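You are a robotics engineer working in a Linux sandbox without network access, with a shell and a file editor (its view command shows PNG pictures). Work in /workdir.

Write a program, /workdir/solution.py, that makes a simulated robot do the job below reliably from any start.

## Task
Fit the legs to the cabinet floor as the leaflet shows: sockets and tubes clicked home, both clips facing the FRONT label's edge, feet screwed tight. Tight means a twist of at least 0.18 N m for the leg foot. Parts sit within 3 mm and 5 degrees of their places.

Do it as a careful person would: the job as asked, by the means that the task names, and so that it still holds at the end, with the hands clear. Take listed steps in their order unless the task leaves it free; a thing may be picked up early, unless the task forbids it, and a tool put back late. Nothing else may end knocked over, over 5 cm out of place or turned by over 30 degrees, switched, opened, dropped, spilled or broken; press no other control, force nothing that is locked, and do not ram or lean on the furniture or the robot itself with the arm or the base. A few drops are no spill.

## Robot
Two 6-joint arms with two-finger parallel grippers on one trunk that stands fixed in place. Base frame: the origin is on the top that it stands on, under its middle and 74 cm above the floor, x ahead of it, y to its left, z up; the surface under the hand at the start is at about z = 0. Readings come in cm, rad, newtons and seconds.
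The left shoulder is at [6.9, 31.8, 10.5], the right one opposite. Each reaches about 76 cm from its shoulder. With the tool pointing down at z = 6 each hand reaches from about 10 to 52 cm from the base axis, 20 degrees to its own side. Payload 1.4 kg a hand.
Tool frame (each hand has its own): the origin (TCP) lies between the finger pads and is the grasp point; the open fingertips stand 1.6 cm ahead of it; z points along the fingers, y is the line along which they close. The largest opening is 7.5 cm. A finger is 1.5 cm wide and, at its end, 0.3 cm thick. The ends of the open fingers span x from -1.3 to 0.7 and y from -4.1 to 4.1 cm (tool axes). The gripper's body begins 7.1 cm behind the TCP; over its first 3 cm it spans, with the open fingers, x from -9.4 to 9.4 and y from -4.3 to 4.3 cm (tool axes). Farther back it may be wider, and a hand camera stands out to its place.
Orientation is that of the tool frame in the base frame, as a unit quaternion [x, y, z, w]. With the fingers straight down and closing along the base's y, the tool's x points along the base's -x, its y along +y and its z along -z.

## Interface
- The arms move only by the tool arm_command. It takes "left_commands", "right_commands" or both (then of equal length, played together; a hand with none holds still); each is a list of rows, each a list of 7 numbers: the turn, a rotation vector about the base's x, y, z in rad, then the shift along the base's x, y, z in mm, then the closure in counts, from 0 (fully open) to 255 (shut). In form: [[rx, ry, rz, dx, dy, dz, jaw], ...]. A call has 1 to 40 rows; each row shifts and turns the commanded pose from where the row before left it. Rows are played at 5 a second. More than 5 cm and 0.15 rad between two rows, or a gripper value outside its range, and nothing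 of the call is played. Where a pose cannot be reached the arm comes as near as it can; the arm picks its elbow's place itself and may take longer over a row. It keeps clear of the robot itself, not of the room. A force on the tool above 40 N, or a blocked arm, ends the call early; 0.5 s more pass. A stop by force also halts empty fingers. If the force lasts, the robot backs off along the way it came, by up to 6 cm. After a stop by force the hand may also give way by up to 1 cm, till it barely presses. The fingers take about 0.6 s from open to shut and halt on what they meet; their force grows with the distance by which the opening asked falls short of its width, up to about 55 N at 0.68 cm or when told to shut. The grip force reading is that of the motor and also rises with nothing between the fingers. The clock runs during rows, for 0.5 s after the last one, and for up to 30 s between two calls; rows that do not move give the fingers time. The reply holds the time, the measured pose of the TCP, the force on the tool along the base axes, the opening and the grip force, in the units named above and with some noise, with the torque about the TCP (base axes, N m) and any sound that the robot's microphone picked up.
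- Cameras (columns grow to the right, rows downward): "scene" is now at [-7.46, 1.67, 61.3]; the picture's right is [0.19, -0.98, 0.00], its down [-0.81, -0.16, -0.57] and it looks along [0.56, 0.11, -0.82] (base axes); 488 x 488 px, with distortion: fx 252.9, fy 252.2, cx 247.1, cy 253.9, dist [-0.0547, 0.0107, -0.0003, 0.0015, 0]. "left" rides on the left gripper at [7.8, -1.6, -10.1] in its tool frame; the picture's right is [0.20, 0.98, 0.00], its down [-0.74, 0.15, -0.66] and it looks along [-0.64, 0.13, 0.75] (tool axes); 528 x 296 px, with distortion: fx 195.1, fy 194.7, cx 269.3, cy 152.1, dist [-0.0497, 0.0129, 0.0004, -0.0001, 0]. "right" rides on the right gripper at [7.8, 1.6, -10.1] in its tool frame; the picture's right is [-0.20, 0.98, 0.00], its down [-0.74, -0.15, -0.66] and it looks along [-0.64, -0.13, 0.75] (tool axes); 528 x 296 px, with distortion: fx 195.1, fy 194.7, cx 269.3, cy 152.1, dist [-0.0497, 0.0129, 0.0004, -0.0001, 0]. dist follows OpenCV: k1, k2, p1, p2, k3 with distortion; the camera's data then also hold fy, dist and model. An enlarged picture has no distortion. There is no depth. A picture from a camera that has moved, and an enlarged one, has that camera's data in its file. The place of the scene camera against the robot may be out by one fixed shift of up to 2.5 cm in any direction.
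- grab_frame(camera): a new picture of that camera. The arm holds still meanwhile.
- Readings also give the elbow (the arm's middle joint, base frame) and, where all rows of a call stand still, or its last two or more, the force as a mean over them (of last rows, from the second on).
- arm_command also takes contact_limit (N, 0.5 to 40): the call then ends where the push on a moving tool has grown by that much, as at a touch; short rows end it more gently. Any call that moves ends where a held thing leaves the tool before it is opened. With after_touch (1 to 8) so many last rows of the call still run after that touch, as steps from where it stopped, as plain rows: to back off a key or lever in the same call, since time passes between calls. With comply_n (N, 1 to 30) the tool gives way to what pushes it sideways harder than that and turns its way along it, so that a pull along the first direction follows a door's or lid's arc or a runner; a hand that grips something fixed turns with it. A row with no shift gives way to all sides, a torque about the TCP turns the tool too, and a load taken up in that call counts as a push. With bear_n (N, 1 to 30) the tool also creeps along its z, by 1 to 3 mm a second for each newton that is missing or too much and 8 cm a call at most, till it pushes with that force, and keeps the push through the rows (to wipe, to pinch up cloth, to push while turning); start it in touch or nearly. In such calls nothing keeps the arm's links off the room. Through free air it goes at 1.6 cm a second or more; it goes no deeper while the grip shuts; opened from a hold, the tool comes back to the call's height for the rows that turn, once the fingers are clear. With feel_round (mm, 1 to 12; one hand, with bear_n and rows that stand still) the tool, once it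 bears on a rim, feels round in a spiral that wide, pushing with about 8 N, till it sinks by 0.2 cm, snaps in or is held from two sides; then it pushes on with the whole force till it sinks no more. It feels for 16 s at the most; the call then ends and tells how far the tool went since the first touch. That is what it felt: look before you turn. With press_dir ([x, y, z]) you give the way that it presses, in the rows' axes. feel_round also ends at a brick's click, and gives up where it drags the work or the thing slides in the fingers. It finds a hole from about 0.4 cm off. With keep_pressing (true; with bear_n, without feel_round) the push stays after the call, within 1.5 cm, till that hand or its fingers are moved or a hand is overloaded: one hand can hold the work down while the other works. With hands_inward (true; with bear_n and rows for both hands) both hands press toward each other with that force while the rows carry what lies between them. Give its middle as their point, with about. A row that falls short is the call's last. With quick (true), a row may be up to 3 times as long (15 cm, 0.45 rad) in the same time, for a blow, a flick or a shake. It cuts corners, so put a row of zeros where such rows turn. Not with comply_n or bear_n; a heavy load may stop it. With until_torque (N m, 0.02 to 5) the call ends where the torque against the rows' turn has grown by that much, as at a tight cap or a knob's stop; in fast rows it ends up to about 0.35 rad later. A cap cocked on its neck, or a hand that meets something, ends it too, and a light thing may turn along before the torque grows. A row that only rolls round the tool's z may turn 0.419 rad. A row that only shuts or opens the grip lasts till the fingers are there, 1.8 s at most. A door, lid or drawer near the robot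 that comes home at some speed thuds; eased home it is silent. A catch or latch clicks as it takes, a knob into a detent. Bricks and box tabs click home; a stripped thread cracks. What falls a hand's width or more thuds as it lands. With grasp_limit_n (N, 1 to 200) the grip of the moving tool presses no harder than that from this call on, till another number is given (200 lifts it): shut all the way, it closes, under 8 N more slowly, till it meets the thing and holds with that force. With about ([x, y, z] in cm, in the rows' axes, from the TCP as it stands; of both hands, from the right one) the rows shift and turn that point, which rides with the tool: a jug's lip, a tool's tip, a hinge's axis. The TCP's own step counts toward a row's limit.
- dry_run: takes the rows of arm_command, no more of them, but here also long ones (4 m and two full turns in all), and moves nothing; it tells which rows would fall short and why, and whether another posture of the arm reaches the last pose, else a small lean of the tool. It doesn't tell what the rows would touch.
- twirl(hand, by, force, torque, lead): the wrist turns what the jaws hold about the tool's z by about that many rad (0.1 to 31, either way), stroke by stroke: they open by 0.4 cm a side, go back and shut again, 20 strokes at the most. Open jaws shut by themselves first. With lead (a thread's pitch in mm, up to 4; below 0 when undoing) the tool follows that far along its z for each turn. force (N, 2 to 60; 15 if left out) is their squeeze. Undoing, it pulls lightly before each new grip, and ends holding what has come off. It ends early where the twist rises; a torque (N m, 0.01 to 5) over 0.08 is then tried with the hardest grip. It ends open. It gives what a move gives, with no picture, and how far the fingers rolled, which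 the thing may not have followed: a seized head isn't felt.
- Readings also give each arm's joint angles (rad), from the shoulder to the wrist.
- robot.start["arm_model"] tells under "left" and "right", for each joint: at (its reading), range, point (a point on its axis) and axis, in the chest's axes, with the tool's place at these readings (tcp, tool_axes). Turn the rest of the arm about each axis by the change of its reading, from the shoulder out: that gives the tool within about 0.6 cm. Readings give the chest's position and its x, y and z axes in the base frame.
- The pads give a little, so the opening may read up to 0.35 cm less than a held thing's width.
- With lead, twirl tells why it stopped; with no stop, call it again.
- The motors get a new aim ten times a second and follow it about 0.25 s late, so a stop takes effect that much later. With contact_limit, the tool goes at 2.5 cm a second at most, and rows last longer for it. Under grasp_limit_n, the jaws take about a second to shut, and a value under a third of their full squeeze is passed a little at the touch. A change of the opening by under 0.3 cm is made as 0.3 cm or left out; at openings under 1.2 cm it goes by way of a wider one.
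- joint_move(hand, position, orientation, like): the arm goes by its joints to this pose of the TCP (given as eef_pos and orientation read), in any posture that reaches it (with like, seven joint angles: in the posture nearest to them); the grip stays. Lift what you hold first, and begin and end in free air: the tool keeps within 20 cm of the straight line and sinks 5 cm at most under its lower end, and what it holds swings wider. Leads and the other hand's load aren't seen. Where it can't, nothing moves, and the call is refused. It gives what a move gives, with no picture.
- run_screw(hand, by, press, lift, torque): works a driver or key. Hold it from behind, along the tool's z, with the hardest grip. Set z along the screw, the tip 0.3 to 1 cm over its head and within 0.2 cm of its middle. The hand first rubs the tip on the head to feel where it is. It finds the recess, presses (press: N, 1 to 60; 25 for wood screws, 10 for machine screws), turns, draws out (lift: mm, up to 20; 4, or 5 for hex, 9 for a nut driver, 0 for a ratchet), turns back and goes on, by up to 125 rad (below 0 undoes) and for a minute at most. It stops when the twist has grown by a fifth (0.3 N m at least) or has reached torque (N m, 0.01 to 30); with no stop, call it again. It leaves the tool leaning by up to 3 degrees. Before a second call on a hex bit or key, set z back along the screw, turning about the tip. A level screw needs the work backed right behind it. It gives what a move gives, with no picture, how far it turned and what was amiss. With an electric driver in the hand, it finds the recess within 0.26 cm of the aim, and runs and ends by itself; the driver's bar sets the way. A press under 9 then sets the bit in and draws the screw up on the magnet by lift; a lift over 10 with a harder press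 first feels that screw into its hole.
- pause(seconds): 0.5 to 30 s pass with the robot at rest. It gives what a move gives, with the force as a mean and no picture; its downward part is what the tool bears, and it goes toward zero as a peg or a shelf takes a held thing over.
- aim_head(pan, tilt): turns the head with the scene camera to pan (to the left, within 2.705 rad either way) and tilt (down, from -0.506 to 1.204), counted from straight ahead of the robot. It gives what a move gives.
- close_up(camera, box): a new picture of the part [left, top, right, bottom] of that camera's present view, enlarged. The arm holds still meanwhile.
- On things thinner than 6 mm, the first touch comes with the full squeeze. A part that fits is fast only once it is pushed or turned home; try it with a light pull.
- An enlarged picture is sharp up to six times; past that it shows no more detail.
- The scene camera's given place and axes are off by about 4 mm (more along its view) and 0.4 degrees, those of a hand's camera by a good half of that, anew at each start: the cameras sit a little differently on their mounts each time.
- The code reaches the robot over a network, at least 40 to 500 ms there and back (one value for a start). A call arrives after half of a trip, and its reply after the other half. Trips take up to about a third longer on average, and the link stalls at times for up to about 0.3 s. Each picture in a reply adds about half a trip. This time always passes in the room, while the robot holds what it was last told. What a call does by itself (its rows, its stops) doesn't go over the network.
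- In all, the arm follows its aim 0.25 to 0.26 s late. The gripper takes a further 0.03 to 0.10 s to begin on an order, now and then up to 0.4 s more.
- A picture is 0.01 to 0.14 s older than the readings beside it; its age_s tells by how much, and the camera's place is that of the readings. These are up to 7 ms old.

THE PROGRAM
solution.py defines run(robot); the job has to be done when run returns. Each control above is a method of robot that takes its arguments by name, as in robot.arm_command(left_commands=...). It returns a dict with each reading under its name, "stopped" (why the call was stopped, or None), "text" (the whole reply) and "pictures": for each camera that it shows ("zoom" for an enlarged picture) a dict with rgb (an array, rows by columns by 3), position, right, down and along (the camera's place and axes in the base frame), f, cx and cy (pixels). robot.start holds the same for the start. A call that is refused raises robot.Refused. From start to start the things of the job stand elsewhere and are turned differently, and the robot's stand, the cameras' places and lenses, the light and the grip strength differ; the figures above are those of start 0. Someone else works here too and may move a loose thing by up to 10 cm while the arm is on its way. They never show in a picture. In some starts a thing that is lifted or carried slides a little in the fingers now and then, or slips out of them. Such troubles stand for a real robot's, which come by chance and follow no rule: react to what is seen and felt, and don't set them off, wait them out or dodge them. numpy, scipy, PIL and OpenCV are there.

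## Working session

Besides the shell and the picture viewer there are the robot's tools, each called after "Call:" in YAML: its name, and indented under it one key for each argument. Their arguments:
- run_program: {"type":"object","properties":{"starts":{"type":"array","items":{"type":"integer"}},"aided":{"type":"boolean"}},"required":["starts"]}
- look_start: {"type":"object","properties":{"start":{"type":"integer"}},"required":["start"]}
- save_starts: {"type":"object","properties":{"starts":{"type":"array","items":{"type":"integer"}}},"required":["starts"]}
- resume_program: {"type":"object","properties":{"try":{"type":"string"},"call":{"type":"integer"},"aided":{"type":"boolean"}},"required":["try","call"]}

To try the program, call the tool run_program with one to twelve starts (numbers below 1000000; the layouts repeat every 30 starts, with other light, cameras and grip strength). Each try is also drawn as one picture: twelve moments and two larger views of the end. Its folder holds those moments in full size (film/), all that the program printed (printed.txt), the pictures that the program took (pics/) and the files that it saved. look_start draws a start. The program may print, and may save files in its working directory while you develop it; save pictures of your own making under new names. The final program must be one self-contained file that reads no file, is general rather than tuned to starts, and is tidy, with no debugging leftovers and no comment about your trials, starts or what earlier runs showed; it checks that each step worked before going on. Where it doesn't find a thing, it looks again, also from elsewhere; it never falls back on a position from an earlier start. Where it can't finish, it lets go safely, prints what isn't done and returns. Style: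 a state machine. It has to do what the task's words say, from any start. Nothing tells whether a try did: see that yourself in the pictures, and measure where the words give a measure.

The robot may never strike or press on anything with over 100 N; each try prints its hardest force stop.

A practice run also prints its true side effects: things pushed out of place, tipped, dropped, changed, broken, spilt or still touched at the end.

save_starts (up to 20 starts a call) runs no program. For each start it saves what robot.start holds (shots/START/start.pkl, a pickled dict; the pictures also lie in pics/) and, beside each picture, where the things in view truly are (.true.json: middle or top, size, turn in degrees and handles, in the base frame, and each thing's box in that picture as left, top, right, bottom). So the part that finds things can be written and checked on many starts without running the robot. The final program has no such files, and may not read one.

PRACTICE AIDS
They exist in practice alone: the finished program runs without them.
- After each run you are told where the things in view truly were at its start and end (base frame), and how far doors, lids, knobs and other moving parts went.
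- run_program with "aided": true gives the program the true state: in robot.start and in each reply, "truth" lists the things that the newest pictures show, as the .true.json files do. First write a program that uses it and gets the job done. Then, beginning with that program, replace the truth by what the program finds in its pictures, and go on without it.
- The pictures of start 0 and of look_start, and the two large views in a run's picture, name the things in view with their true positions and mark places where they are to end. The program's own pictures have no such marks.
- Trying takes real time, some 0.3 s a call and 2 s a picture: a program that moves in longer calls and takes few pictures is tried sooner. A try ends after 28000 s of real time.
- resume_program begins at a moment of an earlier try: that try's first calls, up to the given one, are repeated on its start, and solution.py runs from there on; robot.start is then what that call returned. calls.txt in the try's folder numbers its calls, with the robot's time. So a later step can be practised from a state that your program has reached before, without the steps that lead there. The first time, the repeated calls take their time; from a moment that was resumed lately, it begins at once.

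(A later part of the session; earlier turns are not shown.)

```bash
cd /workdir && cat src/i_plan.py
```

```text
# ---------------------------------------------------------------- planning

POINTING_DOWN = np.diag([-1.0, 1, -1])
HOVER, PAD_MIDDLE = 5.0, -0.25
MARGINS = (0.0, -0.3, -0.7, -1.2)
SPINS = np.radians(np.arange(0, 360, 15))
LEANS = np.radians([*range(-165, -50, 15), -52, -44, -36, -28, -20, -10, 0, 10, 20, 28, 36, 44, 52, *range(60, 181, 15)])
REGRIP_COST, SET_DOWN_COST, NO_WAY = 1.8, 3.0, 1e3
PRESS_FORCES = (20, 28, 35, 41, 45)
STAND_CHOICES = ((1, 10), (2, 10), (1, 80))


def tool_turn(heading, lean, roll=0.0):
    """The tool pointing down, but leaning toward a heading."""
    return turn_about(UP, heading) @ turn_about(LEFT, -np.asarray(lean)) @ turn_about(UP, roll) @ POINTING_DOWN


def finger_back(z):
    """How far a finger reaches along the tool's -x."""
    return np.interp(z, [-5.05, -4.05, -2.8, 1.55], [-9.5, -6.5, -4.7, -0.5])


def finger_points():
    """Points on the outside of one finger, each with the room that it needs."""
    points = []
    for z in (1.55, 0.5, -0.7, -2.0, -3.2, -4.3, -5.6):
        back, thickness = finger_back(z), min(2.7, 0.9 - 0.32 * z)
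        for x in np.linspace(back, min(0.75, 2.1 - z), 2 + int(-back / 1.7)):
            points += [(x, y, z, 0.45 - 0.08 * z) for y in (0, thickness)]
    return np.array(points)


FINGER_POINTS = finger_points()
PAD_POINTS = np.array([(x, y, z) for x, y, z in grid(np.arange(0.75, -6, -0.3), [-1, 1], np.arange(1.65, -4, -0.3))
                       if x > finger_back(z) - 0.1])
BODY_POINTS = np.vstack([grid(np.linspace(-9.4, 1, 5), np.linspace(-4.4, 4.4, 4), [-7.1], [1.1]),
                         grid([-9.4, -4.4, 1], [-4.4, 0, 4.4], [-10.1], [1.2]), grid([-4.4], [0], [-13, -17], [5.8]),
                         grid([1.5, 4.5], [0], [-12.0], [2.4])])
CAMERA_POINTS = np.array([[8.2, 1.4, -10.5, 2.8], [8.2, 1.9, -16.1, 5.4]])


def opening_for(width, margin=0.0):
    return np.minimum(FULL_OPENING, width + 2.5 + 0.9 * margin)


def hand_points(openings):
    """For each opening, the points of the hand in the tool's frame, each with the room that it needs."""
    finger = FINGER_POINTS + np.multiply.outer(np.asarray(openings) / 2, [0, 1, 0, 0])[:, None]
    return np.concatenate([finger, finger * [1, -1, 1, 1], np.tile(BODY_POINTS, (len(finger), 1, 1))], 1)


class Take(NamedTuple):
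    """How an arm takes a part: the tool's pose in the part's frame, the width held, and the opening to come with."""
    arm: Arm
    tool: Pose
    width: float
    opening: float


class Grasps:
    """All ways to hold a kind of part: the tool's poses in the part's frame.
    Grasps of one family differ only by the part's symmetry."""

    def __init__(self, kind):
        rows = np.array([(spin, lean, *grip, number * len(LEANS) + index) for number, grip in enumerate(kind.grips)
                         for index, lean in enumerate(LEANS) for spin in ([np.pi / 2, -np.pi / 2] if grip.aside else SPINS)])
        spin, lean, height, width, cost, aside, ahead, family = rows.T
        tools = Pose(tool_turn(spin, lean), np.c_[aside, 0 * aside, height]) @ Pose(None, -np.outer(ahead, UP) - PAD_MIDDLE * AHEAD)
        free = np.ones(len(rows), bool)
        for spare in (0.5, 1.2, 2.5):
            points = hand_points(width + spare)
            gaps = kind.shape.gap(tools(points[..., :3]).reshape(-1, 3)).reshape(len(rows), -1)
            free &= (gaps - np.minimum(points[..., 3] - 0.3, np.where(points[..., 2] > -7.05, 0.15, 1))).min(1) > 0
        for k in np.nonzero(free)[0]:
            free[k] = kind.shape.gap(tools[k](PAD_POINTS * [1, width[k] / 2 + 0.3, 1])).min() > 0.28
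        self.tools, self.widths = tools[free], width[free]
        self.costs = (cost + 0.4 * np.sin(lean / 2) ** 2)[free]
        self.families = np.unique(family[free], return_inverse=True)[1] if kind.round else np.arange(free.sum())

    def take(self, arm, number, margin=0.0):
        return Take(arm, self.tools[number], self.widths[number], opening_for(self.widths[number], margin))

    def by_family(self, costs):
        best = np.full(self.families.max() + 1, NO_WAY)
        np.minimum.at(best, self.families, costs)
        return best


grasps_of = cache(Grasps)


def gaps_to_own_arm(points, base, shoulder, elbow):
    """How far points are from where the robot refuses to go: the arm's foot, its column and its upper arm."""
    upper, offset = unit(elbow - shoulder), points - base * [1, 1, 0]
    along = np.clip(((points - shoulder) * upper).sum(-1), 0, UPPER_ARM)
    return np.min([np.linalg.norm(offset - np.clip(offset, [-2.5, -9.4, -np.inf], [2.5, 9.4, 4.8]), axis=-1) - 1.5,
                   np.linalg.norm(offset - np.clip(offset, 0, UP * 10.5), axis=-1) - 5.4,
                   np.linalg.norm(points - shoulder - along[..., None] * upper, axis=-1) - np.interp(along, [0, 4], [4.3, 3.0])], 0)


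class Surroundings:
    """What one arm has to keep clear of: things, and the rest of the robot.
    A margin above 0 keeps it farther from the things; one below 0 lets it work in cramped places."""

    def __init__(self, arm, things=(), robot=(), floor=0.0, margin=0.0):
        self.arm, self.floor, self.margin = arm, floor, margin
        self.margins = {body: min(-0.2, margin / 2) if body.shape in (BOARD, HOLDER) else margin for body in things}
        self.margins.update({body: min(margin, 0.0) for body in robot})

    def gaps(self, points, needs):
        """The room that is left round each point, up to a few cm."""
        gaps = np.minimum(points[:, 2] - self.floor + 0.2, WORK_AREA[1, 0] - points[:, 0]) - needs
        low, high = points.min(0), points.max(0)
        for body, margin in self.margins.items():
            middle, reach = body.middle, body.shape.radius + 3 + max(0, margin)
            if np.linalg.norm(middle - np.clip(middle, low, high)) < reach + 6:
                away = points - middle
                near = np.nonzero(np.einsum("ni,ni->n", away, away) < (reach + needs) ** 2)[0]
                kept = np.maximum(needs[near] + margin, -0.3 if body.shape in (BOARD, HOLDER, LEAFLET) else 0.1)
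                gaps[near] = np.minimum(gaps[near], body.gap(points[near]) - kept)
        return gaps

    def clearance(self, q, openings, load=()):
        """The least room that is left round the arm, for each set of joint angles."""
        joints, _, tools = self.arm.kin.chain(q)
        base, shoulder, elbow, knuckle, wrist = (joints[:, k, None] for k in range(5))
        riders = np.vstack([CAMERA_POINTS * [1, np.sign(self.arm.mount.p[1]), 1, 1], *load])
        hand = np.concatenate([hand_points(np.broadcast_to(openings, len(q))), np.tile(riders, (len(q), 1, 1))], 1)
        points, needs = tools(hand[..., :3]), hand[..., 3]
        own = gaps_to_own_arm(points, base, shoulder, elbow) - needs + 0.8 * (self.margin < 0)
        shares = np.linspace(0, 1, 5)[:, None]
        links = np.concatenate([shoulder + shares[2:] * (elbow - shoulder), elbow + shares[1:] * (knuckle - elbow), wrist], 1)
        points, needs = np.concatenate([points, links], 1), np.c_[needs, np.full(links.shape[:2], 6.0)]
        gaps = self.gaps(points.reshape(-1, 3), needs.ravel()).reshape(needs.shape)
        reach_out = ((wrist - base)[:, 0, :2] * np.c_[np.cos(q[:, 0]), np.sin(q[:, 0])]).sum(1)
        return np.minimum(np.minimum(gaps.min(1), own.min(1)), reach_out - 6.5)

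    def visit_costs(self, tools, widths, rise=HOVER):
        """How awkward it is to come straight down to each of the tool poses and to leave again, with the fingers open."""
        costs = np.full(len(tools.p), NO_WAY)
        lean, slant = tilt_of(-tools.axis), np.abs(tools.R[:, 2, 1])
        at = np.nonzero((lean < 0.95) & (slant < 0.3))[0]
        levels = [self.arm.solve(tools.R[at], tools.p[at] + UP * height) for height in (0, rise / 2, rise)]
        room = np.min([level[1] for level in levels], 0)
        keep = room > 0.03
        at, room, angles = at[keep], room[keep], [level[0][keep] for level in levels]
        widths, clear = np.broadcast_to(widths, len(costs))[at], np.full(len(at), 9.0)
        for q in angles:
            free = clear >= 0
            if free.any():
                clear[free] = np.minimum(clear[free], self.clearance(q[free], opening_for(widths[free], self.margin)))
        cost = (0.9 * lean[at] ** 2 + 0.8 * np.maximum(0, 1 - room / 0.15) ** 2 + 0.9 * np.maximum(0, 1 - clear / 1.2) ** 2
                + 2 * slant[at] + 0.04 * angles[0][:, 5] ** 2)
        costs[at] = np.where(clear >= 0, cost, NO_WAY)
        return costs + self.arm.misgivings(tools)

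    def lifted(self, q, height):
        """Joint angles that hold the tool so much higher, leaning outward as far as that takes."""
        try:
            return self.arm.angles_for(self.arm.kin.forward(q).shifted(UP * height), 1.2) if height else q
        except Trouble:
            return q

    def route(self, goal, opening, load=()):
        """A quick way to the goal's joint angles that keeps well clear of everything."""
        start, heights = self.arm.angles, (0, 4, 9, 15)
        ups, downs = ([self.lifted(q, height) for height in heights] for q in (start, goal))
        tucked = [np.array([q[0], -0.1, 1.6, 1.3, 0, q[5]]) for q in (start, goal)]
        detours = [tucked, tucked[:1], tucked[1:], [np.mean(tucked, 0) + [0, 0.35, -0.35, 0, 0, 0]]]
        ways = [[start, up, down, goal] for up in ups for down in downs]
        ways += [[start, ups[k], *detour, downs[k], goal] for k in (0, 2) for detour in detours]
        paths = [self.arm.rows_through(way) for way in ways]
        samples = [np.vstack([path, (path + np.vstack([start, path[:-1]])) / 2]) for path in paths]
        least = min(0, *self.clearance(np.array([start, goal]), opening, load)) - 0.25
        best, best_cost = None, np.inf
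        for path, sample in sorted(zip(paths, samples), key=lambda pair: len(pair[0])):
            if len(path) < best_cost:
                clear = self.clearance(sample, opening, load)
                cost = len(path) + 0.6 * (np.maximum(0, 2.5 - clear) ** 2).sum() + NO_WAY * (clear.min() < least)
                if clear.min() > least - 0.4 and cost < best_cost:
                    best, best_cost = path, cost
        if best is None:
            raise Trouble(f"there is no free way for the {self.arm.side} arm")
        return best


def press_costs(arm, tools, spare=0.0):
    """How awkward it is to push down hard from each tool pose. The push must have a short lever on the weak wrist joints,
    and the aim that it takes must keep the hand off the arm's own base."""
    q = arm.solve(tools.R, tools.p)[0]
    joints, axes, _ = arm.kin.chain(q)
    levers = np.cross(axes, tools.p[:, None] - joints)[..., 2]
    strained = q - arm.offsets - levers * PRESS_FORCES[-1] / 100 / JOINT_STIFFNESS
    longest, clear = np.abs(levers[:, 3:]).max(1), Surroundings(arm, floor=-np.inf).clearance(strained, 4.0)
    able = (longest < 10.5 + 25 * spare) & (-tools.axis[:, 2] > math.cos(0.53 + spare)) & (clear > 0.5 - 25 * spare)
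    return np.where(able, 0.008 * longest ** 2, NO_WAY)


class Planner:
    """Chooses arms, grasps and places where a part can be set down and taken anew."""

    def __init__(self, world, arms):
        self.world, self.arms = world, arms

    def around(self, arm, without=None, extra=(), **options):
        other = next(other for other in self.arms.values() if other is not arm)
        parked = arm_base(other.kin, 1.5) + arm_links(other.kin, other.rest_angles, 3.0)
        parked.append(Body(PARKED_HAND, other.kin.forward(other.rest_angles)))
        robot = [*parked, arm_base(arm.kin)[0], *POLE, HEAD, TRUNK_AXIS]
        return Surroundings(arm, [*self.world.bodies(without), *extra], robot, **options)

    def take_costs(self, arm, part, without=None, margin=0.0):
        grasps, around = grasps_of(part.kind), self.around(arm, without or part, [part], margin=margin)
        return around.visit_costs(part.pose @ grasps.tools, grasps.widths) + grasps.costs

    def seat_costs(self, arm, seat, tools, widths, without=None):
        """The cost of putting a part into its seat for each of the tool's poses in the part's frame."""
        kind, pose = seat.kind, self.world.board @ seat.pose
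        tools = pose @ tools
        costs = self.around(arm, without).visit_costs(tools, widths, max(HOVER, kind.depth + 2))
        at = np.nonzero(costs < NO_WAY)[0]
        if len(at):
            q, shut = arm.solve(tools.R[at], tools.p[at])[0], np.broadcast_to(widths, len(costs))[at]
            costs[at] += NO_WAY * (self.around(arm, without, margin=MARGINS[-1]).clearance(q, shut) < 0)
            costs[at] += np.minimum(press_costs(arm, tools[at]), REGRIP_COST) * (kind in (SOCKET, TUBE))
        return costs

    def free_spots(self, part, size):
        """Places on the table or on the board with so much room round them, those between the arms first."""
        others = [body for body in self.world.bodies(part) if body.shape is not BOARD] + POLE
        others += [body for arm in self.arms.values() for body in arm_base(arm.kin)]
        spots = grid(np.arange(12, 50, 6.0), np.arange(-60, 61, 6.0), [0.0])
        on_board = self.world.board.inv()(spots)[:, :2]
        inset = (np.array([13, 20]) - np.abs(on_board)).min(1)
        off_holes = np.linalg.norm(on_board[:, None] - HOLES[:, :2], axis=2).min(1)
        spots[:, 2] = BOARD_TOP * (inset > 0)
        free = ((inset > size + 1) & (off_holes > size + 3) | (inset < -size - 3)) & (np.abs(on_board[:, 1]) < 42)
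        free &= np.linalg.norm(spots, axis=1) > 18
        free &= np.min([body.gap(spots + UP * height) for body in others for height in (0.5, 3)], 0) > size + 3
        return spots[free][np.argsort(np.linalg.norm(spots[free] - [26, 0, 0], axis=1))]

    def stands(self, part, posture, count):
        """Free places for the part in one posture."""
        if part.kind.has_yaw(posture):
            spots = self.free_spots(part, part.shape.radius)[:count]
            return [upright(spot, yaw) @ posture for spot in spots for yaw in np.arange(0, 6.2, np.pi / 6)]
        return [upright(spot) @ posture for spot in self.free_spots(part, 3.0)[:3 * count]]

    def family_costs(self, kind, costs_of):
        return np.concatenate([grasps_of(kind).by_family(costs_of(arm)) for arm in self.arms.values()])

    def direct_costs(self, seat, without=None):
        grasps = grasps_of(seat.kind)
        return self.family_costs(seat.kind, lambda arm: self.seat_costs(arm, seat, grasps.tools, grasps.widths, without))

    def stand_values(self, part, seat, postures, count, margin=0.0):
        """Stands for the part, the cost of each grasp family there, and the cost of all that is left to do from there."""
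        stands = [pose for posture in part.kind.postures[:postures] for pose in self.stands(part, posture, count)]
        costs = np.array([self.family_costs(part.kind, lambda arm: self.take_costs(arm, Part(part.kind, pose), part, margin))
                          for pose in stands]).reshape(len(stands), -1)
        onward = self.direct_costs(seat, part)
        for _ in range(3):
            values = SET_DOWN_COST + (costs + onward).min(1, initial=NO_WAY)
            onward = np.minimum(onward, (costs + values[:, None]).min(0, initial=NO_WAY))
        return stands, costs, values

    def choose_part(self, seat):
        """The part for this seat, so that as many parts as can be go straight into their seats."""
        kind = seat.kind
        parts = [part for part in self.world.parts if part.kind is kind]
        seats = [seat] + [s for s in self.world.seats if s.kind is kind and s.state == "empty" and s is not seat]
        take = np.array([self.family_costs(kind, lambda arm: self.take_costs(arm, part)) for part in parts])
        put = np.array([self.direct_costs(s) for s in seats])
        costs = np.minimum((take[:, None] + put).min(2), SET_DOWN_COST + 2 + np.minimum(take.min(1), 2)[:, None])
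        costs[:, 0] += take.min(1) * (take.min(1) >= NO_WAY) - 10
        rows, columns = linear_sum_assignment(costs)
        return parts[rows[columns == 0][0]] if 0 in columns else parts[0]

    def plan_pick(self, part, seat, aside=False):
        """How to take the part for a seat, and where to set it down first, if that is needed or asked for; or None."""
        return next(filter(None, (self.plan_pick_with(margin, part, seat, aside) for margin in MARGINS)), None)

    def plan_pick_with(self, margin, part, seat, aside):
        grasps = grasps_of(part.kind)
        take = {arm: self.take_costs(arm, part, margin=margin) + NO_WAY * (arm.misgivings(part.pose @ grasps.tools) > 1.8 - 3 * margin)
                for arm in self.arms.values()}
        first = self.family_costs(part.kind, take.get)
        total, stand = first + self.direct_costs(seat, part) + NO_WAY * aside, None
        for choice in STAND_CHOICES:
            good_enough = SET_DOWN_COST + 1.5 + first.min() if choice is STAND_CHOICES[0] else NO_WAY
            if first.min() < NO_WAY and total.min() > good_enough:
                stands, costs, values = self.stand_values(part, seat, *choice, margin)
                by_way = first + costs + values[:, None]
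                if by_way.min(initial=NO_WAY) < total.min():
                    best = np.argmin(by_way.min(1))
                    total, stand = by_way[best], stands[best]
        if total.min() >= NO_WAY:
            return None
        number, family = divmod(np.argmin(total), len(total) // 2)
        arm = list(self.arms.values())[number]
        return grasps.take(arm, np.argmin(take[arm] + NO_WAY * (grasps.families != family)), margin), stand

    def plan_clearing(self, blocked):
        """A part that lies in the way of another, its seat, and the plan to set it aside; or None."""
        neighbours = [part for part in self.world.parts if part is not blocked and blocked.gap(part.corners).min() < 6]
        for part in sorted(neighbours, key=lambda part: blocked.gap(part.corners).min()):
            seat = next(seat for seat in self.world.seats if seat.kind is part.kind and seat.state == "empty")
            plan = self.plan_pick(part, seat, aside=True)
            if plan:
                return part, seat, plan
        return None

    def plan_shift(self, part):
        """For a part that no chain of proper grasps brings to its seat: how to take it, if need be with the fingers
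        round it any way, and the tool's pose to let it go in a free place, as upright as can be; or two Nones."""
        grasps = grasps_of(part.kind)
        heading, lean, roll, rise = grid(SPINS, np.radians([0, 15, 28, 38, 46, 52]), SPINS[::2], [0, 0.6, 1.2, 1.8]).T
        any_way = part.pose.inv() @ Pose(tool_turn(heading, lean, roll), part.corners.mean(0) + np.outer(rise, UP))
        tools = Pose(np.concatenate([grasps.tools.R, any_way.R]), np.concatenate([grasps.tools.p, any_way.p]))
        widths = np.r_[grasps.widths, np.full(len(rise), FULL_OPENING)]
        unfit = np.r_[grasps.costs, 3 + rise] + 3 * np.abs(tools.R[:, 2, 1]) + 6 * np.maximum(tilt_of(-tools.axis) - 0.7, 0)
        for margin in MARGINS:
            costs = {arm: self.around(arm, part, [part], margin=margin).visit_costs(part.pose @ tools, widths) + unfit
                     for arm in self.arms.values()}
            arm = min(costs, key=lambda arm: costs[arm].min())
            best = np.argmin(costs[arm])
            goal = self.plan_release(arm, part, tools[best].inv(), widths[best]) if costs[arm][best] < NO_WAY else None
            if goal:
                return Take(arm, tools[best], widths[best], opening_for(widths[best], margin)), goal
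        return None, None

    def plan_release(self, arm, part, hold, width):
        turns = tool_turn(*grid(SPINS, np.radians(np.arange(0, 53, 4)), [0, np.pi]).T)
        held, options = Pose(turns) @ hold, []
        under = np.c_[held(part.shape.middle[None])[:, 0, :2], held(part.shape.corners)[..., 2].min(1) - 0.2]
        for spot in self.free_spots(part, 6.0)[:24]:
            tools = Pose(turns, spot - under)
            costs = self.around(arm, part).visit_costs(tools, width) + 6 * np.maximum(tilt_of(held.axis) - 0.15, 0)
            options.append((costs.min() + 0.25 * spot[2], tools[np.argmin(costs)]))
        cost, tool = min(options, key=lambda option: option[0], default=(NO_WAY, None))
        return tool if cost < NO_WAY else None

    def plan_put(self, arm, part, hold, width, seat=None, stand=None):
        """The best pose of the tool to put the held part into its seat or on the stand, or None."""
        tools = upright(np.zeros(3), SPINS if part.kind.round else np.zeros(1)) @ hold.inv()
        if seat:
            pose, costs = self.world.board @ seat.pose, self.seat_costs(arm, seat, tools, width)
        else:
            by_margin = [self.around(arm, margin=margin).visit_costs(stand @ tools, width) - 2 * margin for margin in MARGINS]
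            pose, costs = stand, np.min(by_margin, 0)
        tools = pose @ tools
        costs += 0.05 * np.abs(arm.solve(tools.R, tools.p)[0][:, 5] - arm.angles[5])
        return tools[np.argmin(costs)] if costs.min() < NO_WAY else None

    def plan_set_down(self, arm, part, hold, width, seat):
        """The tool's pose and the stand, to set a held part down where the rest is easiest; or two Nones."""
        for choice in STAND_CHOICES:
            stands, _, values = self.stand_values(part, seat, *choice)
            for k in np.argsort(values):
                tool = self.plan_put(arm, part, hold, width, stand=stands[k]) if values[k] < NO_WAY else None
                if tool:
                    return tool, stands[k]
        return None, None

    def plan_regrip(self, seat, pose):
        """How to take a part anew where it sits, to push or turn it home."""
        grasps, options = grasps_of(seat.kind), []
        for arm in self.arms.values():
            costs = self.take_costs(arm, Part(seat.kind, pose), seat)
            costs += self.seat_costs(arm, seat, grasps.tools, grasps.widths, seat)
            if seat.kind is not CLIP:
                costs += NO_WAY * (press_costs(arm, pose @ grasps.tools) >= NO_WAY)
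            options.append((costs.min(), arm, np.argmin(costs)))
        cost, arm, number = min(options, key=lambda option: option[0])
        if cost >= NO_WAY:
            raise Trouble(f"no hand can get at {seat}")
        return grasps.take(arm, number)

    def plan_squaring(self, seat):
        """How to take a clip that sits under a foot: by the ends of its plate, which is just as wide as the foot."""
        (near, right, _), (far, left, top) = PLATE
        tools = Pose(tool_turn(*grid([0, np.pi], LEANS).T), [(near + far) / 2, 0, top]) @ Pose(None, -PAD_MIDDLE * AHEAD)
        costs = {arm: self.around(arm, seat).visit_costs(self.world.board @ seat.pose @ tools, left - right)
                 for arm in self.arms.values()}
        arm = min(costs, key=lambda arm: costs[arm].min())
        if costs[arm].min() >= NO_WAY:
            raise Trouble(f"no hand can get at {seat}")
        return Take(arm, tools[np.argmin(costs[arm])], left - right, FULL_OPENING)

    def plan_strokes(self, seat):
        """The arm and the lean of its tool, and the headings between which it can turn a foot farthest."""
        grip, options, step = FOOT.grips[0], [], math.radians(6)
        headings, centre = np.arange(0, 6.2, step), (self.world.board @ seat.home)(UP * (grip.height + FOOT.loose / 2))
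        for arm in self.arms.values():
            around = self.around(arm, seat)
            for lean in np.radians([0, 6, 12, 18, 24, 30]):
                tools = Pose(tool_turn(headings, lean), centre)
                free = (around.visit_costs(tools, grip.width, 1.0) < NO_WAY) & (arm.solve(tools.R, tools.p)[1] > 0.06)
                runs = [np.argmin(np.append(np.roll(free, -k), False)) for k in range(len(free))]
                sweep = min(max(runs) - 1, 42) * step
                merit = sweep * (1 - lean) * 0.7 ** arm.misgivings(tools).max()
                options.append((merit, arm, lean, headings[np.argmax(runs)], sweep))
        _, arm, lean, first, sweep = max(options, key=lambda option: option[0])
        if sweep < 0.3:
            raise Trouble(f"no hand can turn {seat}")
        return arm, lean, first + sweep, first

    def calibration_tour(self, arm, around, count=6):
        """Postures, as unlike as can be, in which the hand's camera sees most of the board."""
        q, cameras = outlooks(arm)
        seen = in_sight(cameras, self.world.board(grid([-11, -4, 4, 11], np.linspace(-18, 18, 6), [0])), 45).mean(1)
        q = q[seen > min(0.7, 0.8 * seen.max())]
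        q = q[around.clearance(q, FULL_OPENING) > 0.5]
        if len(q) < count:
            raise Trouble(f"the {arm.side} hand cannot look at the cabinet floor")
        scaled, chosen = q * [2, 2, 2, 1, 1, 0.6], [np.argmin(np.abs(q - np.median(q, 0)).sum(1))]
        while len(chosen) < count:
            chosen.append(np.argmax(np.linalg.norm(scaled[:, None] - scaled[chosen], axis=2).min(1)))
        return q[chosen[:1] + sorted(chosen[1:], key=lambda k: q[k, 5])]

    def next_outlook(self, unseen, busy_arm):
        """The arm and the posture from which a hand's camera sees most of what has not been seen."""
        options = []
        for arm in self.arms.values():
            q, cameras = outlooks(arm)
            gains = in_sight(cameras, unseen.spots, 36) @ unseen.weights * (1.0 if arm is busy_arm else 0.8)
            best = np.argsort(-gains)[:150]
            for k in best[self.around(arm, floor=10.0).clearance(q[best], FULL_OPENING) > 0.5][:40]:
                screens = arm_base(arm.kin) + arm_links(arm.kin, q[k])[:1]
                options.append((unseen.weights @ unseen.seen_from(cameras.p[k], screens, cameras[k]) * (1.0 if arm is busy_arm else 0.8), arm, q[k]))
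        if not options:
            raise Trouble("no hand can look further")
        return max(options, key=lambda option: option[0])[1:]


class Unseen:
    """Spots on the table, each weighted by how likely it is that a part there has been overlooked."""

    def __init__(self, world):
        self.world = world
        spots = grid(np.arange(-2, 64, 4.0), world.board.p[1] + np.arange(-60, 56, 4.0), [3.0])
        self.spots = spots[Body(LEAFLET, world.leaflet).gap(spots) > 1]
        self.weights = np.ones(len(self.spots))

    def seen_from(self, eye, screens, camera=None):
        """Which spots, with the room for a part round them, are in full view."""
        around = (self.spots[:, None] + grid([-2, 2], [-2, 2], [0])).reshape(-1, 3)
        seen = unhidden(eye, around, self.world.bodies() + list(screens)).reshape(-1, 4).all(1)
        return seen & in_sight(camera, self.spots, 36) if camera else seen

    def strike(self, eye, screens, camera=None):
        self.weights[self.seen_from(eye, screens, camera)] *= 0.04
        if camera:
            self.weights[in_sight(camera, self.spots, 36)] *= 0.6
        for body in screens + self.world.bodies():
            self.weights[body.gap(self.spots) < 0.5] = 0


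def outlooks(arm):
    """Joint angles from which the hand's camera looks down on the table, and the camera's poses there."""
    heading, radius, height, lean, roll = grid(np.arange(-1.8, 1.81, 0.2), [15, 21, 27, 33, 39], [17, 23], [-0.3, 0, 0.3, 0.6],
                                               np.arange(-1.8, 1.81, 0.6)).T
    tools = Pose(tool_turn(heading, lean, roll), np.c_[radius * np.cos(heading), radius * np.sin(heading), height] + arm.kin.base * [1, 1, 0])
    q, room = arm.solve(tools.R, tools.p)
    usable = (room > 0.12) & (arm.misgivings(tools) < 0.1)
    return q[usable], tools[usable] @ arm.mount


def in_sight(cameras, points, farthest):
    """For each camera pose, which of the points lie well inside its picture and beside the fingers."""
    x, y, z = np.moveaxis(cameras.inv()(points), -1, 0)
    return (np.abs(x) < 1.1 * z) & (np.abs(y) < 0.65 * z) & ((y < 0.1 * z) | (np.abs(x) > 0.7 * z)) & (z < farthest)
```

```bash
cd /workdir && sed -n 1,330p src/k_job.py
```

```text
# ---------------------------------------------------------------- the job

MOST_SETBACKS, MOST_STEPS, MOST_CARRIES, MOST_STROKES = 25, 400, 4, 24
THREAD_LEAD = 0.3 / (2 * np.pi)
RISING_TWIST, LEAST_TWIST, TIGHT_TWIST = 0.28, 0.52, 0.95
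CLIP_TOLERANCE = math.radians(3)


class Job:
    """A state machine. Each state is a method that does one step, checks it, and returns the next state."""

    def __init__(self, robot):
        self.link, self.world = Link(robot), World()
        self.arms = {side: Arm(self.link, side) for side in HANDS}
        self.eyes = Eyes(self.link, self.arms, self.world)
        self.planner = Planner(self.world, self.arms)
        self.calibration = self.calibrated = self.wides = self.tiles = self.robot_in_survey = self.unseen = None
        self.arm = self.sent_to = self.seat = self.part = self.take = self.stand = self.hold = self.origin = self.goal = None
        self.setbacks = self.searches = self.carries = 0

    def run(self, state):
        for _ in range(MOST_STEPS):
            try:
                state = state()
            except Trouble as trouble:
                state = self.retry(trouble, self.recover)
            if state is None:
                return
        self.give_up()

    def retry(self, reason, state=None):
        """Notes a setback and the pose that the hand was sent to, and returns the state to go on with."""
        print(f"Setback: {reason}")
        self.setbacks += 1
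        if self.arm:
            self.arm.mishaps.append(self.sent_to)
        return self.give_up if self.setbacks >= MOST_SETBACKS else state or self.choose

    # ---- moves that several states use

    def around(self, arm):
        if self.calibrated:
            return self.planner.around(arm)
        return self.planner.around(arm, floor=10.0, margin=3.0)

    def load(self):
        """Points on the held part, in the tool's frame, with the room that they need."""
        if self.hold is None:
            return ()
        points = self.hold(self.part.shape.corners[::3])
        return np.c_[points, np.full(len(points), 0.5)]

    def park(self, arm):
        if not arm.is_near(arm.rest_angles) and not arm.is_near(STOWED_ANGLES):
            arm.follow(self.around(arm).route(arm.rest_angles, arm.width, self.load() if arm is self.arm else ()))

    def stow(self, arm):
        """Folds an arm back, out of the head's sight."""
        if arm.is_near(STOWED_ANGLES):
            return
        if self.world.board:
            self.park(arm)
        else:
            arm.follow(arm.rows_through([arm.angles, Surroundings(arm).lifted(arm.angles, 10)]))
        arm.swing(RAISED_ANGLES, STOWED_ANGLES)

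    def travel(self, arm, q, opening=None):
        for other in self.arms.values():
            if other is not arm:
                self.park(other)
        self.arm, self.sent_to = arm, arm.kin.forward(q)
        if arm.is_near(STOWED_ANGLES):
            arm.swing(RAISED_ANGLES)
        arm.follow(self.around(arm).route(q, opening or arm.width, self.load()), opening)

    def let_go(self, rise=HOVER):
        """Opens the hand and draws it straight up."""
        arm = self.arm
        arm.set_opening(opening_for(arm.width), rows=3)
        self.hold = None
        arm.go_straight(arm.pose.shifted(UP * rise))

    def put_down(self, tool):
        """Lowers the held part, near this pose of the tool, till it bears on something, and lets go."""
        arm = self.arm
        arm.go_straight(tool.shifted(UP * 0.8), step=1.2)
        for height in np.arange(0.4, -1.3, -0.3):
            arm.step_to(tool.shifted(UP * height))
            if height < 0.2 and self.height_over(tool) > height + 0.25:
                break
        arm.exert(arm.angles, 0.0)
        self.let_go()

    def come_down(self, tool, within):
        """Brings the open hand over this pose, and then straight down to it."""
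        arm = self.arm
        arm.go_straight(tool.shifted(UP * (HOVER - 0.8)), tool.shifted(UP * 0.6), step=1.6)
        arm.settle(tool.shifted(UP * 0.4), 2 * within, tries=2)
        if arm.settle(tool, within, tries=3) > 0.6:
            raise Trouble(f"the {arm.side} hand did not get down to the {self.seat.kind.name}")

    def close_on(self, pose):
        """Comes down on the part at this pose and grips it."""
        self.come_down(pose @ self.take.tool, 0.18)
        self.arm.grip(self.take.width)
        self.hold = self.take.tool.inv()

    def sight_site(self, point, without=None):
        """Where the hand sees the board against where it is thought to be; None if it has moved, and is known anew."""
        held = [Body(self.part.shape, self.arm.pose @ self.hold)] if self.hold else []
        site = self.eyes.site(self.arm, point, held, without)
        if site is None:
            raise Trouble(f"the {self.arm.side} hand does not see the board where it was")
        if np.linalg.norm(site(point) - point) < 1.8:
            return site
        seen = site @ self.world.board
        self.world.board = upright([*seen.p[:2], BOARD_TOP], seen.yaw)
        return None

    def tool_at(self, target):
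        """The tool's pose that has the held part at the target; a round part is not turned about its axis."""
        part = self.arm.pose @ self.hold
        if self.part.kind.round:
            target = Pose(turn_between(part.axis, target.axis) @ part.R, target.p)
        return target @ self.hold.inv()

    def height_over(self, tool):
        return (self.arm.pose.p - tool.p)[2]

    # ---- states: finding out where things are

    def find_board(self):
        wides = []
        for y in (self.world.board.p[1] if self.world.board else 0, 40, -40):
            wides.append(self.eyes.face(np.array([30, y, 0])))
            guess = guess_board(map_of(wides, BOARD_TOP))
            if guess:
                return guess
        raise Trouble("the cabinet floor is not in sight")

    def refit_board(self, guess):
        view = self.eyes.zoom("scene", guess.p, 25)
        screens = self.eyes.robot_bodies()
        fit = Fit([view], [body.moved(guess @ self.world.board.inv()) for body in self.world.assembly()], guess, flat_slack(2, 0.05), screens)
        if fit.search(25).match < 0.55:
            raise Trouble("the cabinet floor cannot be made out")
        self.world.board = fit.motion @ guess

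    def survey(self):
        for arm in self.arms.values():
            self.stow(arm)
        guess = self.find_board()
        if self.calibrated:
            self.refit_board(guess)
        else:
            self.calibration = Calibration(self.eyes, guess)
            self.calibration.solve()
            self.calibration.add("scene", self.eyes.wide["scene"])
            if not self.calibration.add("scene", self.eyes.zoom("scene", guess.p, 25)):
                raise Trouble("the cabinet floor cannot be made out")
        self.wides, self.tiles = [], []
        for y in guess.p[1] + np.array([42, 12, -18, -48]):
            self.wides.append(self.eyes.face(np.array([28, y, 0])))
            self.tiles += [(spot, self.eyes.zoom("scene", spot, 25)) for spot in grid([15, 48], [y], [2])]
        self.robot_in_survey = self.eyes.robot_bodies()
        return self.take_stock if self.calibrated else self.calibrate

    def locate_leaflet(self):
        """Finds the leaflet; where none is seen, the room behind the board is kept clear all the same."""
        board = self.world.board
        found = (find_leaflet(self.eyes.placed("scene", self.wides[k]), board) for k in (1, 2))
        self.world.leaflet = next(filter(None, found), upright([board.p[0] + 16, board.p[1], 0]))

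    def calibrate(self):
        for view in self.wides:
            self.calibration.add("scene", view, self.robot_in_survey)
        self.world.board = self.calibration.board
        self.locate_leaflet()
        for arm in self.arms.values():
            sightings = 0
            for q in self.planner.calibration_tour(arm, self.around(arm)):
                self.travel(arm, q, FULL_OPENING)
                sightings += self.calibration.add(arm.side, self.eyes.look(arm.side), [self.eyes.fingers(arm, 0.4)])
                self.world.board = self.calibration.board
            if sightings < 4:
                raise Trouble(f"the {arm.side} hand saw the cabinet floor only {sightings} times")
        self.calibrated = True
        return self.take_stock

    def take_stock(self):
        world, robot = self.world, self.robot_in_survey
        self.locate_leaflet()
        world.holder = find_holder([self.eyes.placed("scene", view) for view in self.wides], world)
        tiles = [(spot, self.eyes.placed("scene", view)) for spot, view in self.tiles]
        world.parts = find_parts(tiles, world, world.assembly() + world.furniture() + robot)
        self.unseen = Unseen(world)
        self.unseen.strike(self.wides[1].pose.p, robot)
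        self.searches = 0
        return self.choose

    def search(self):
        """Looks with a hand's camera where missing parts may be."""
        self.searches += 1
        arm, q = self.planner.next_outlook(self.unseen, self.arm)
        self.travel(arm, q, FULL_OPENING)
        camera = self.eyes.placed(arm.side, self.eyes.wide[arm.side]).pose
        found = self.eyes.parts(arm, self.world.missing(self.world.parts), camera.p + 32 * camera.axis)
        self.world.parts = merged(self.world, self.world.parts + found)
        self.unseen.strike(camera.p, self.eyes.robot_bodies(), camera)
        return self.choose

    def choose(self):
        world = self.world
        self.seat = seat = next((seat for seat in world.seats if seat.state != "fast"), None)
        if seat is None:
            return self.inspect
        if seat.state == "loose":
            return self.screw if seat.kind is FOOT else self.square_clip if world.is_covered(seat) else self.regrip
        at_hand = [part for part in world.parts if part.kind is seat.kind]
        if world.missing(world.parts) and self.searches < (4 if at_hand else 14):
            return self.search
        if not at_hand:
            world.dismissed.clear()
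            raise Trouble(f"no {seat.kind.name} is in sight")
        if self.part not in at_hand:
            self.part = self.planner.choose_part(seat)
        plan = self.planner.plan_pick(self.part, seat)
        if plan is None:
            clearing = self.planner.plan_clearing(self.part)
            if clearing is None:
                return self.shift
            self.part, self.seat, plan = clearing
        self.take, self.stand = plan
        return self.pick

    # ---- states: handling a part

    def approach(self):
        """Goes over the part and looks at it. Returns where it is seen; None if it has moved, and is known anew."""
        arm, part = self.take.arm, self.part
        self.travel(arm, arm.angles_for((part.pose @ self.take.tool).shifted(UP * HOVER)), self.take.opening)
        seen, match = self.eyes.part(arm, part)
        if match < GOOD_MATCH:
            for other in self.eyes.parts(arm, [part.kind], part.middle, without=part):
                pose, other_match = self.eyes.part(arm, other, without=part)
                if other_match > match + 0.04:
                    seen, match = pose, other_match
        if match < 0.45:
            self.world.dismiss(part)
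            raise Trouble(f"the {part.kind.name} is no longer at {part.middle.round(1)}")
        change = seen @ part.pose.inv()
        if np.linalg.norm(change(part.middle) - part.middle) < 1.6 and np.linalg.norm(rotvec(change.R)) < 0.25:
            return seen
        part.pose = seen
        return None

    def lift_part(self):
        self.world.parts.remove(self.part)
        self.origin, self.carries = self.arm.pose, 0
        self.arm.go_straight(self.origin.shifted(UP * HOVER))

    def pick(self):
        seen = self.approach()
        if seen is None:
            return self.choose
        self.close_on(seen)
        self.lift_part()
        return self.carry

    def shift(self):
        """Moves a part that lies awkwardly to a free place, and lets it fall into a better posture there."""
        self.take, goal = self.planner.plan_shift(self.part)
        if goal is None:
            self.world.dismiss(self.part)
            raise Trouble(f"no hand can take the {self.part.kind.name} at {self.part.middle.round(1)}")
        arm, seen = self.take.arm, self.approach()
        if seen is None:
            return self.choose
        self.come_down(seen @ self.take.tool, 0.3)
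        arm.set_opening(0, grasp_limit_n=30)
        if arm.width < 1.0:
            raise Trouble(f"the {arm.side} hand closed beside the {self.part.kind.name}")
        self.take, self.hold, self.stand = self.take._replace(width=arm.width), self.take.tool.inv(), None
        self.lift_part()
        self.travel(arm, arm.angles_for(goal.shifted(UP * 3.0)))
        self.put_down(goal)
        return self.survey

    def carry(self):
        """Takes the held part over its seat, or over a stand where it can be taken anew."""
        arm, part, width = self.arm, self.part, self.take.width
        self.carries += 1
        if self.carries > MOST_CARRIES:
            return self.put_back
        tool = self.planner.plan_put(arm, part, self.hold, width, None if self.stand else self.seat, self.stand)
        if tool is None:
            tool, self.stand = self.planner.plan_set_down(arm, part, self.hold, width, self.seat)
        if tool is None:
            return self.put_back
        self.travel(arm, arm.angles_for(tool.shifted(UP * (3.0 if self.stand else part.kind.depth + 2))))
        return self.set_down if self.stand else self.align

    def hold_has_changed(self):
        """Measures the hold anew, and tells whether the part has slid so far that the plan for it is void."""
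        if not self.arm.holds(self.take.width):
            raise Trouble(f"the {self.part.kind.name} has left the {self.arm.side} hand")
        before, self.hold = self.hold, self.eyes.held(self.arm, self.part.kind, self.hold)
        change = self.hold @ before.inv()
        return np.linalg.norm(change.p) > 1.2 or np.linalg.norm(rotvec(change.R)) > 0.15

    def set_down(self):
        arm, part = self.arm, self.part
        if self.hold_has_changed():
            return self.carry
        site = self.eyes.site(arm, self.stand.p, [Body(part.shape, arm.pose @ self.hold)])
        usable = site and np.linalg.norm(site(self.stand.p) - self.stand.p) < 1.5
        tool = self.tool_at(site @ self.stand if usable else self.stand)
        self.put_down(tool)
        part.pose, self.stand = self.stand, None
        self.world.parts.append(part)
        return self.choose

    def put_back(self):
        """Lets a part that cannot be placed as it is held down where it came from."""
        lowest = (self.origin @ self.hold)(self.part.shape.corners)[:, 2].min()
        tool = self.origin.shifted(UP * (self.world.level(self.origin.p) - lowest))
        self.travel(self.arm, self.arm.angles_for(tool.shifted(UP * 3.0)))
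        self.put_down(tool)
        return self.survey
```

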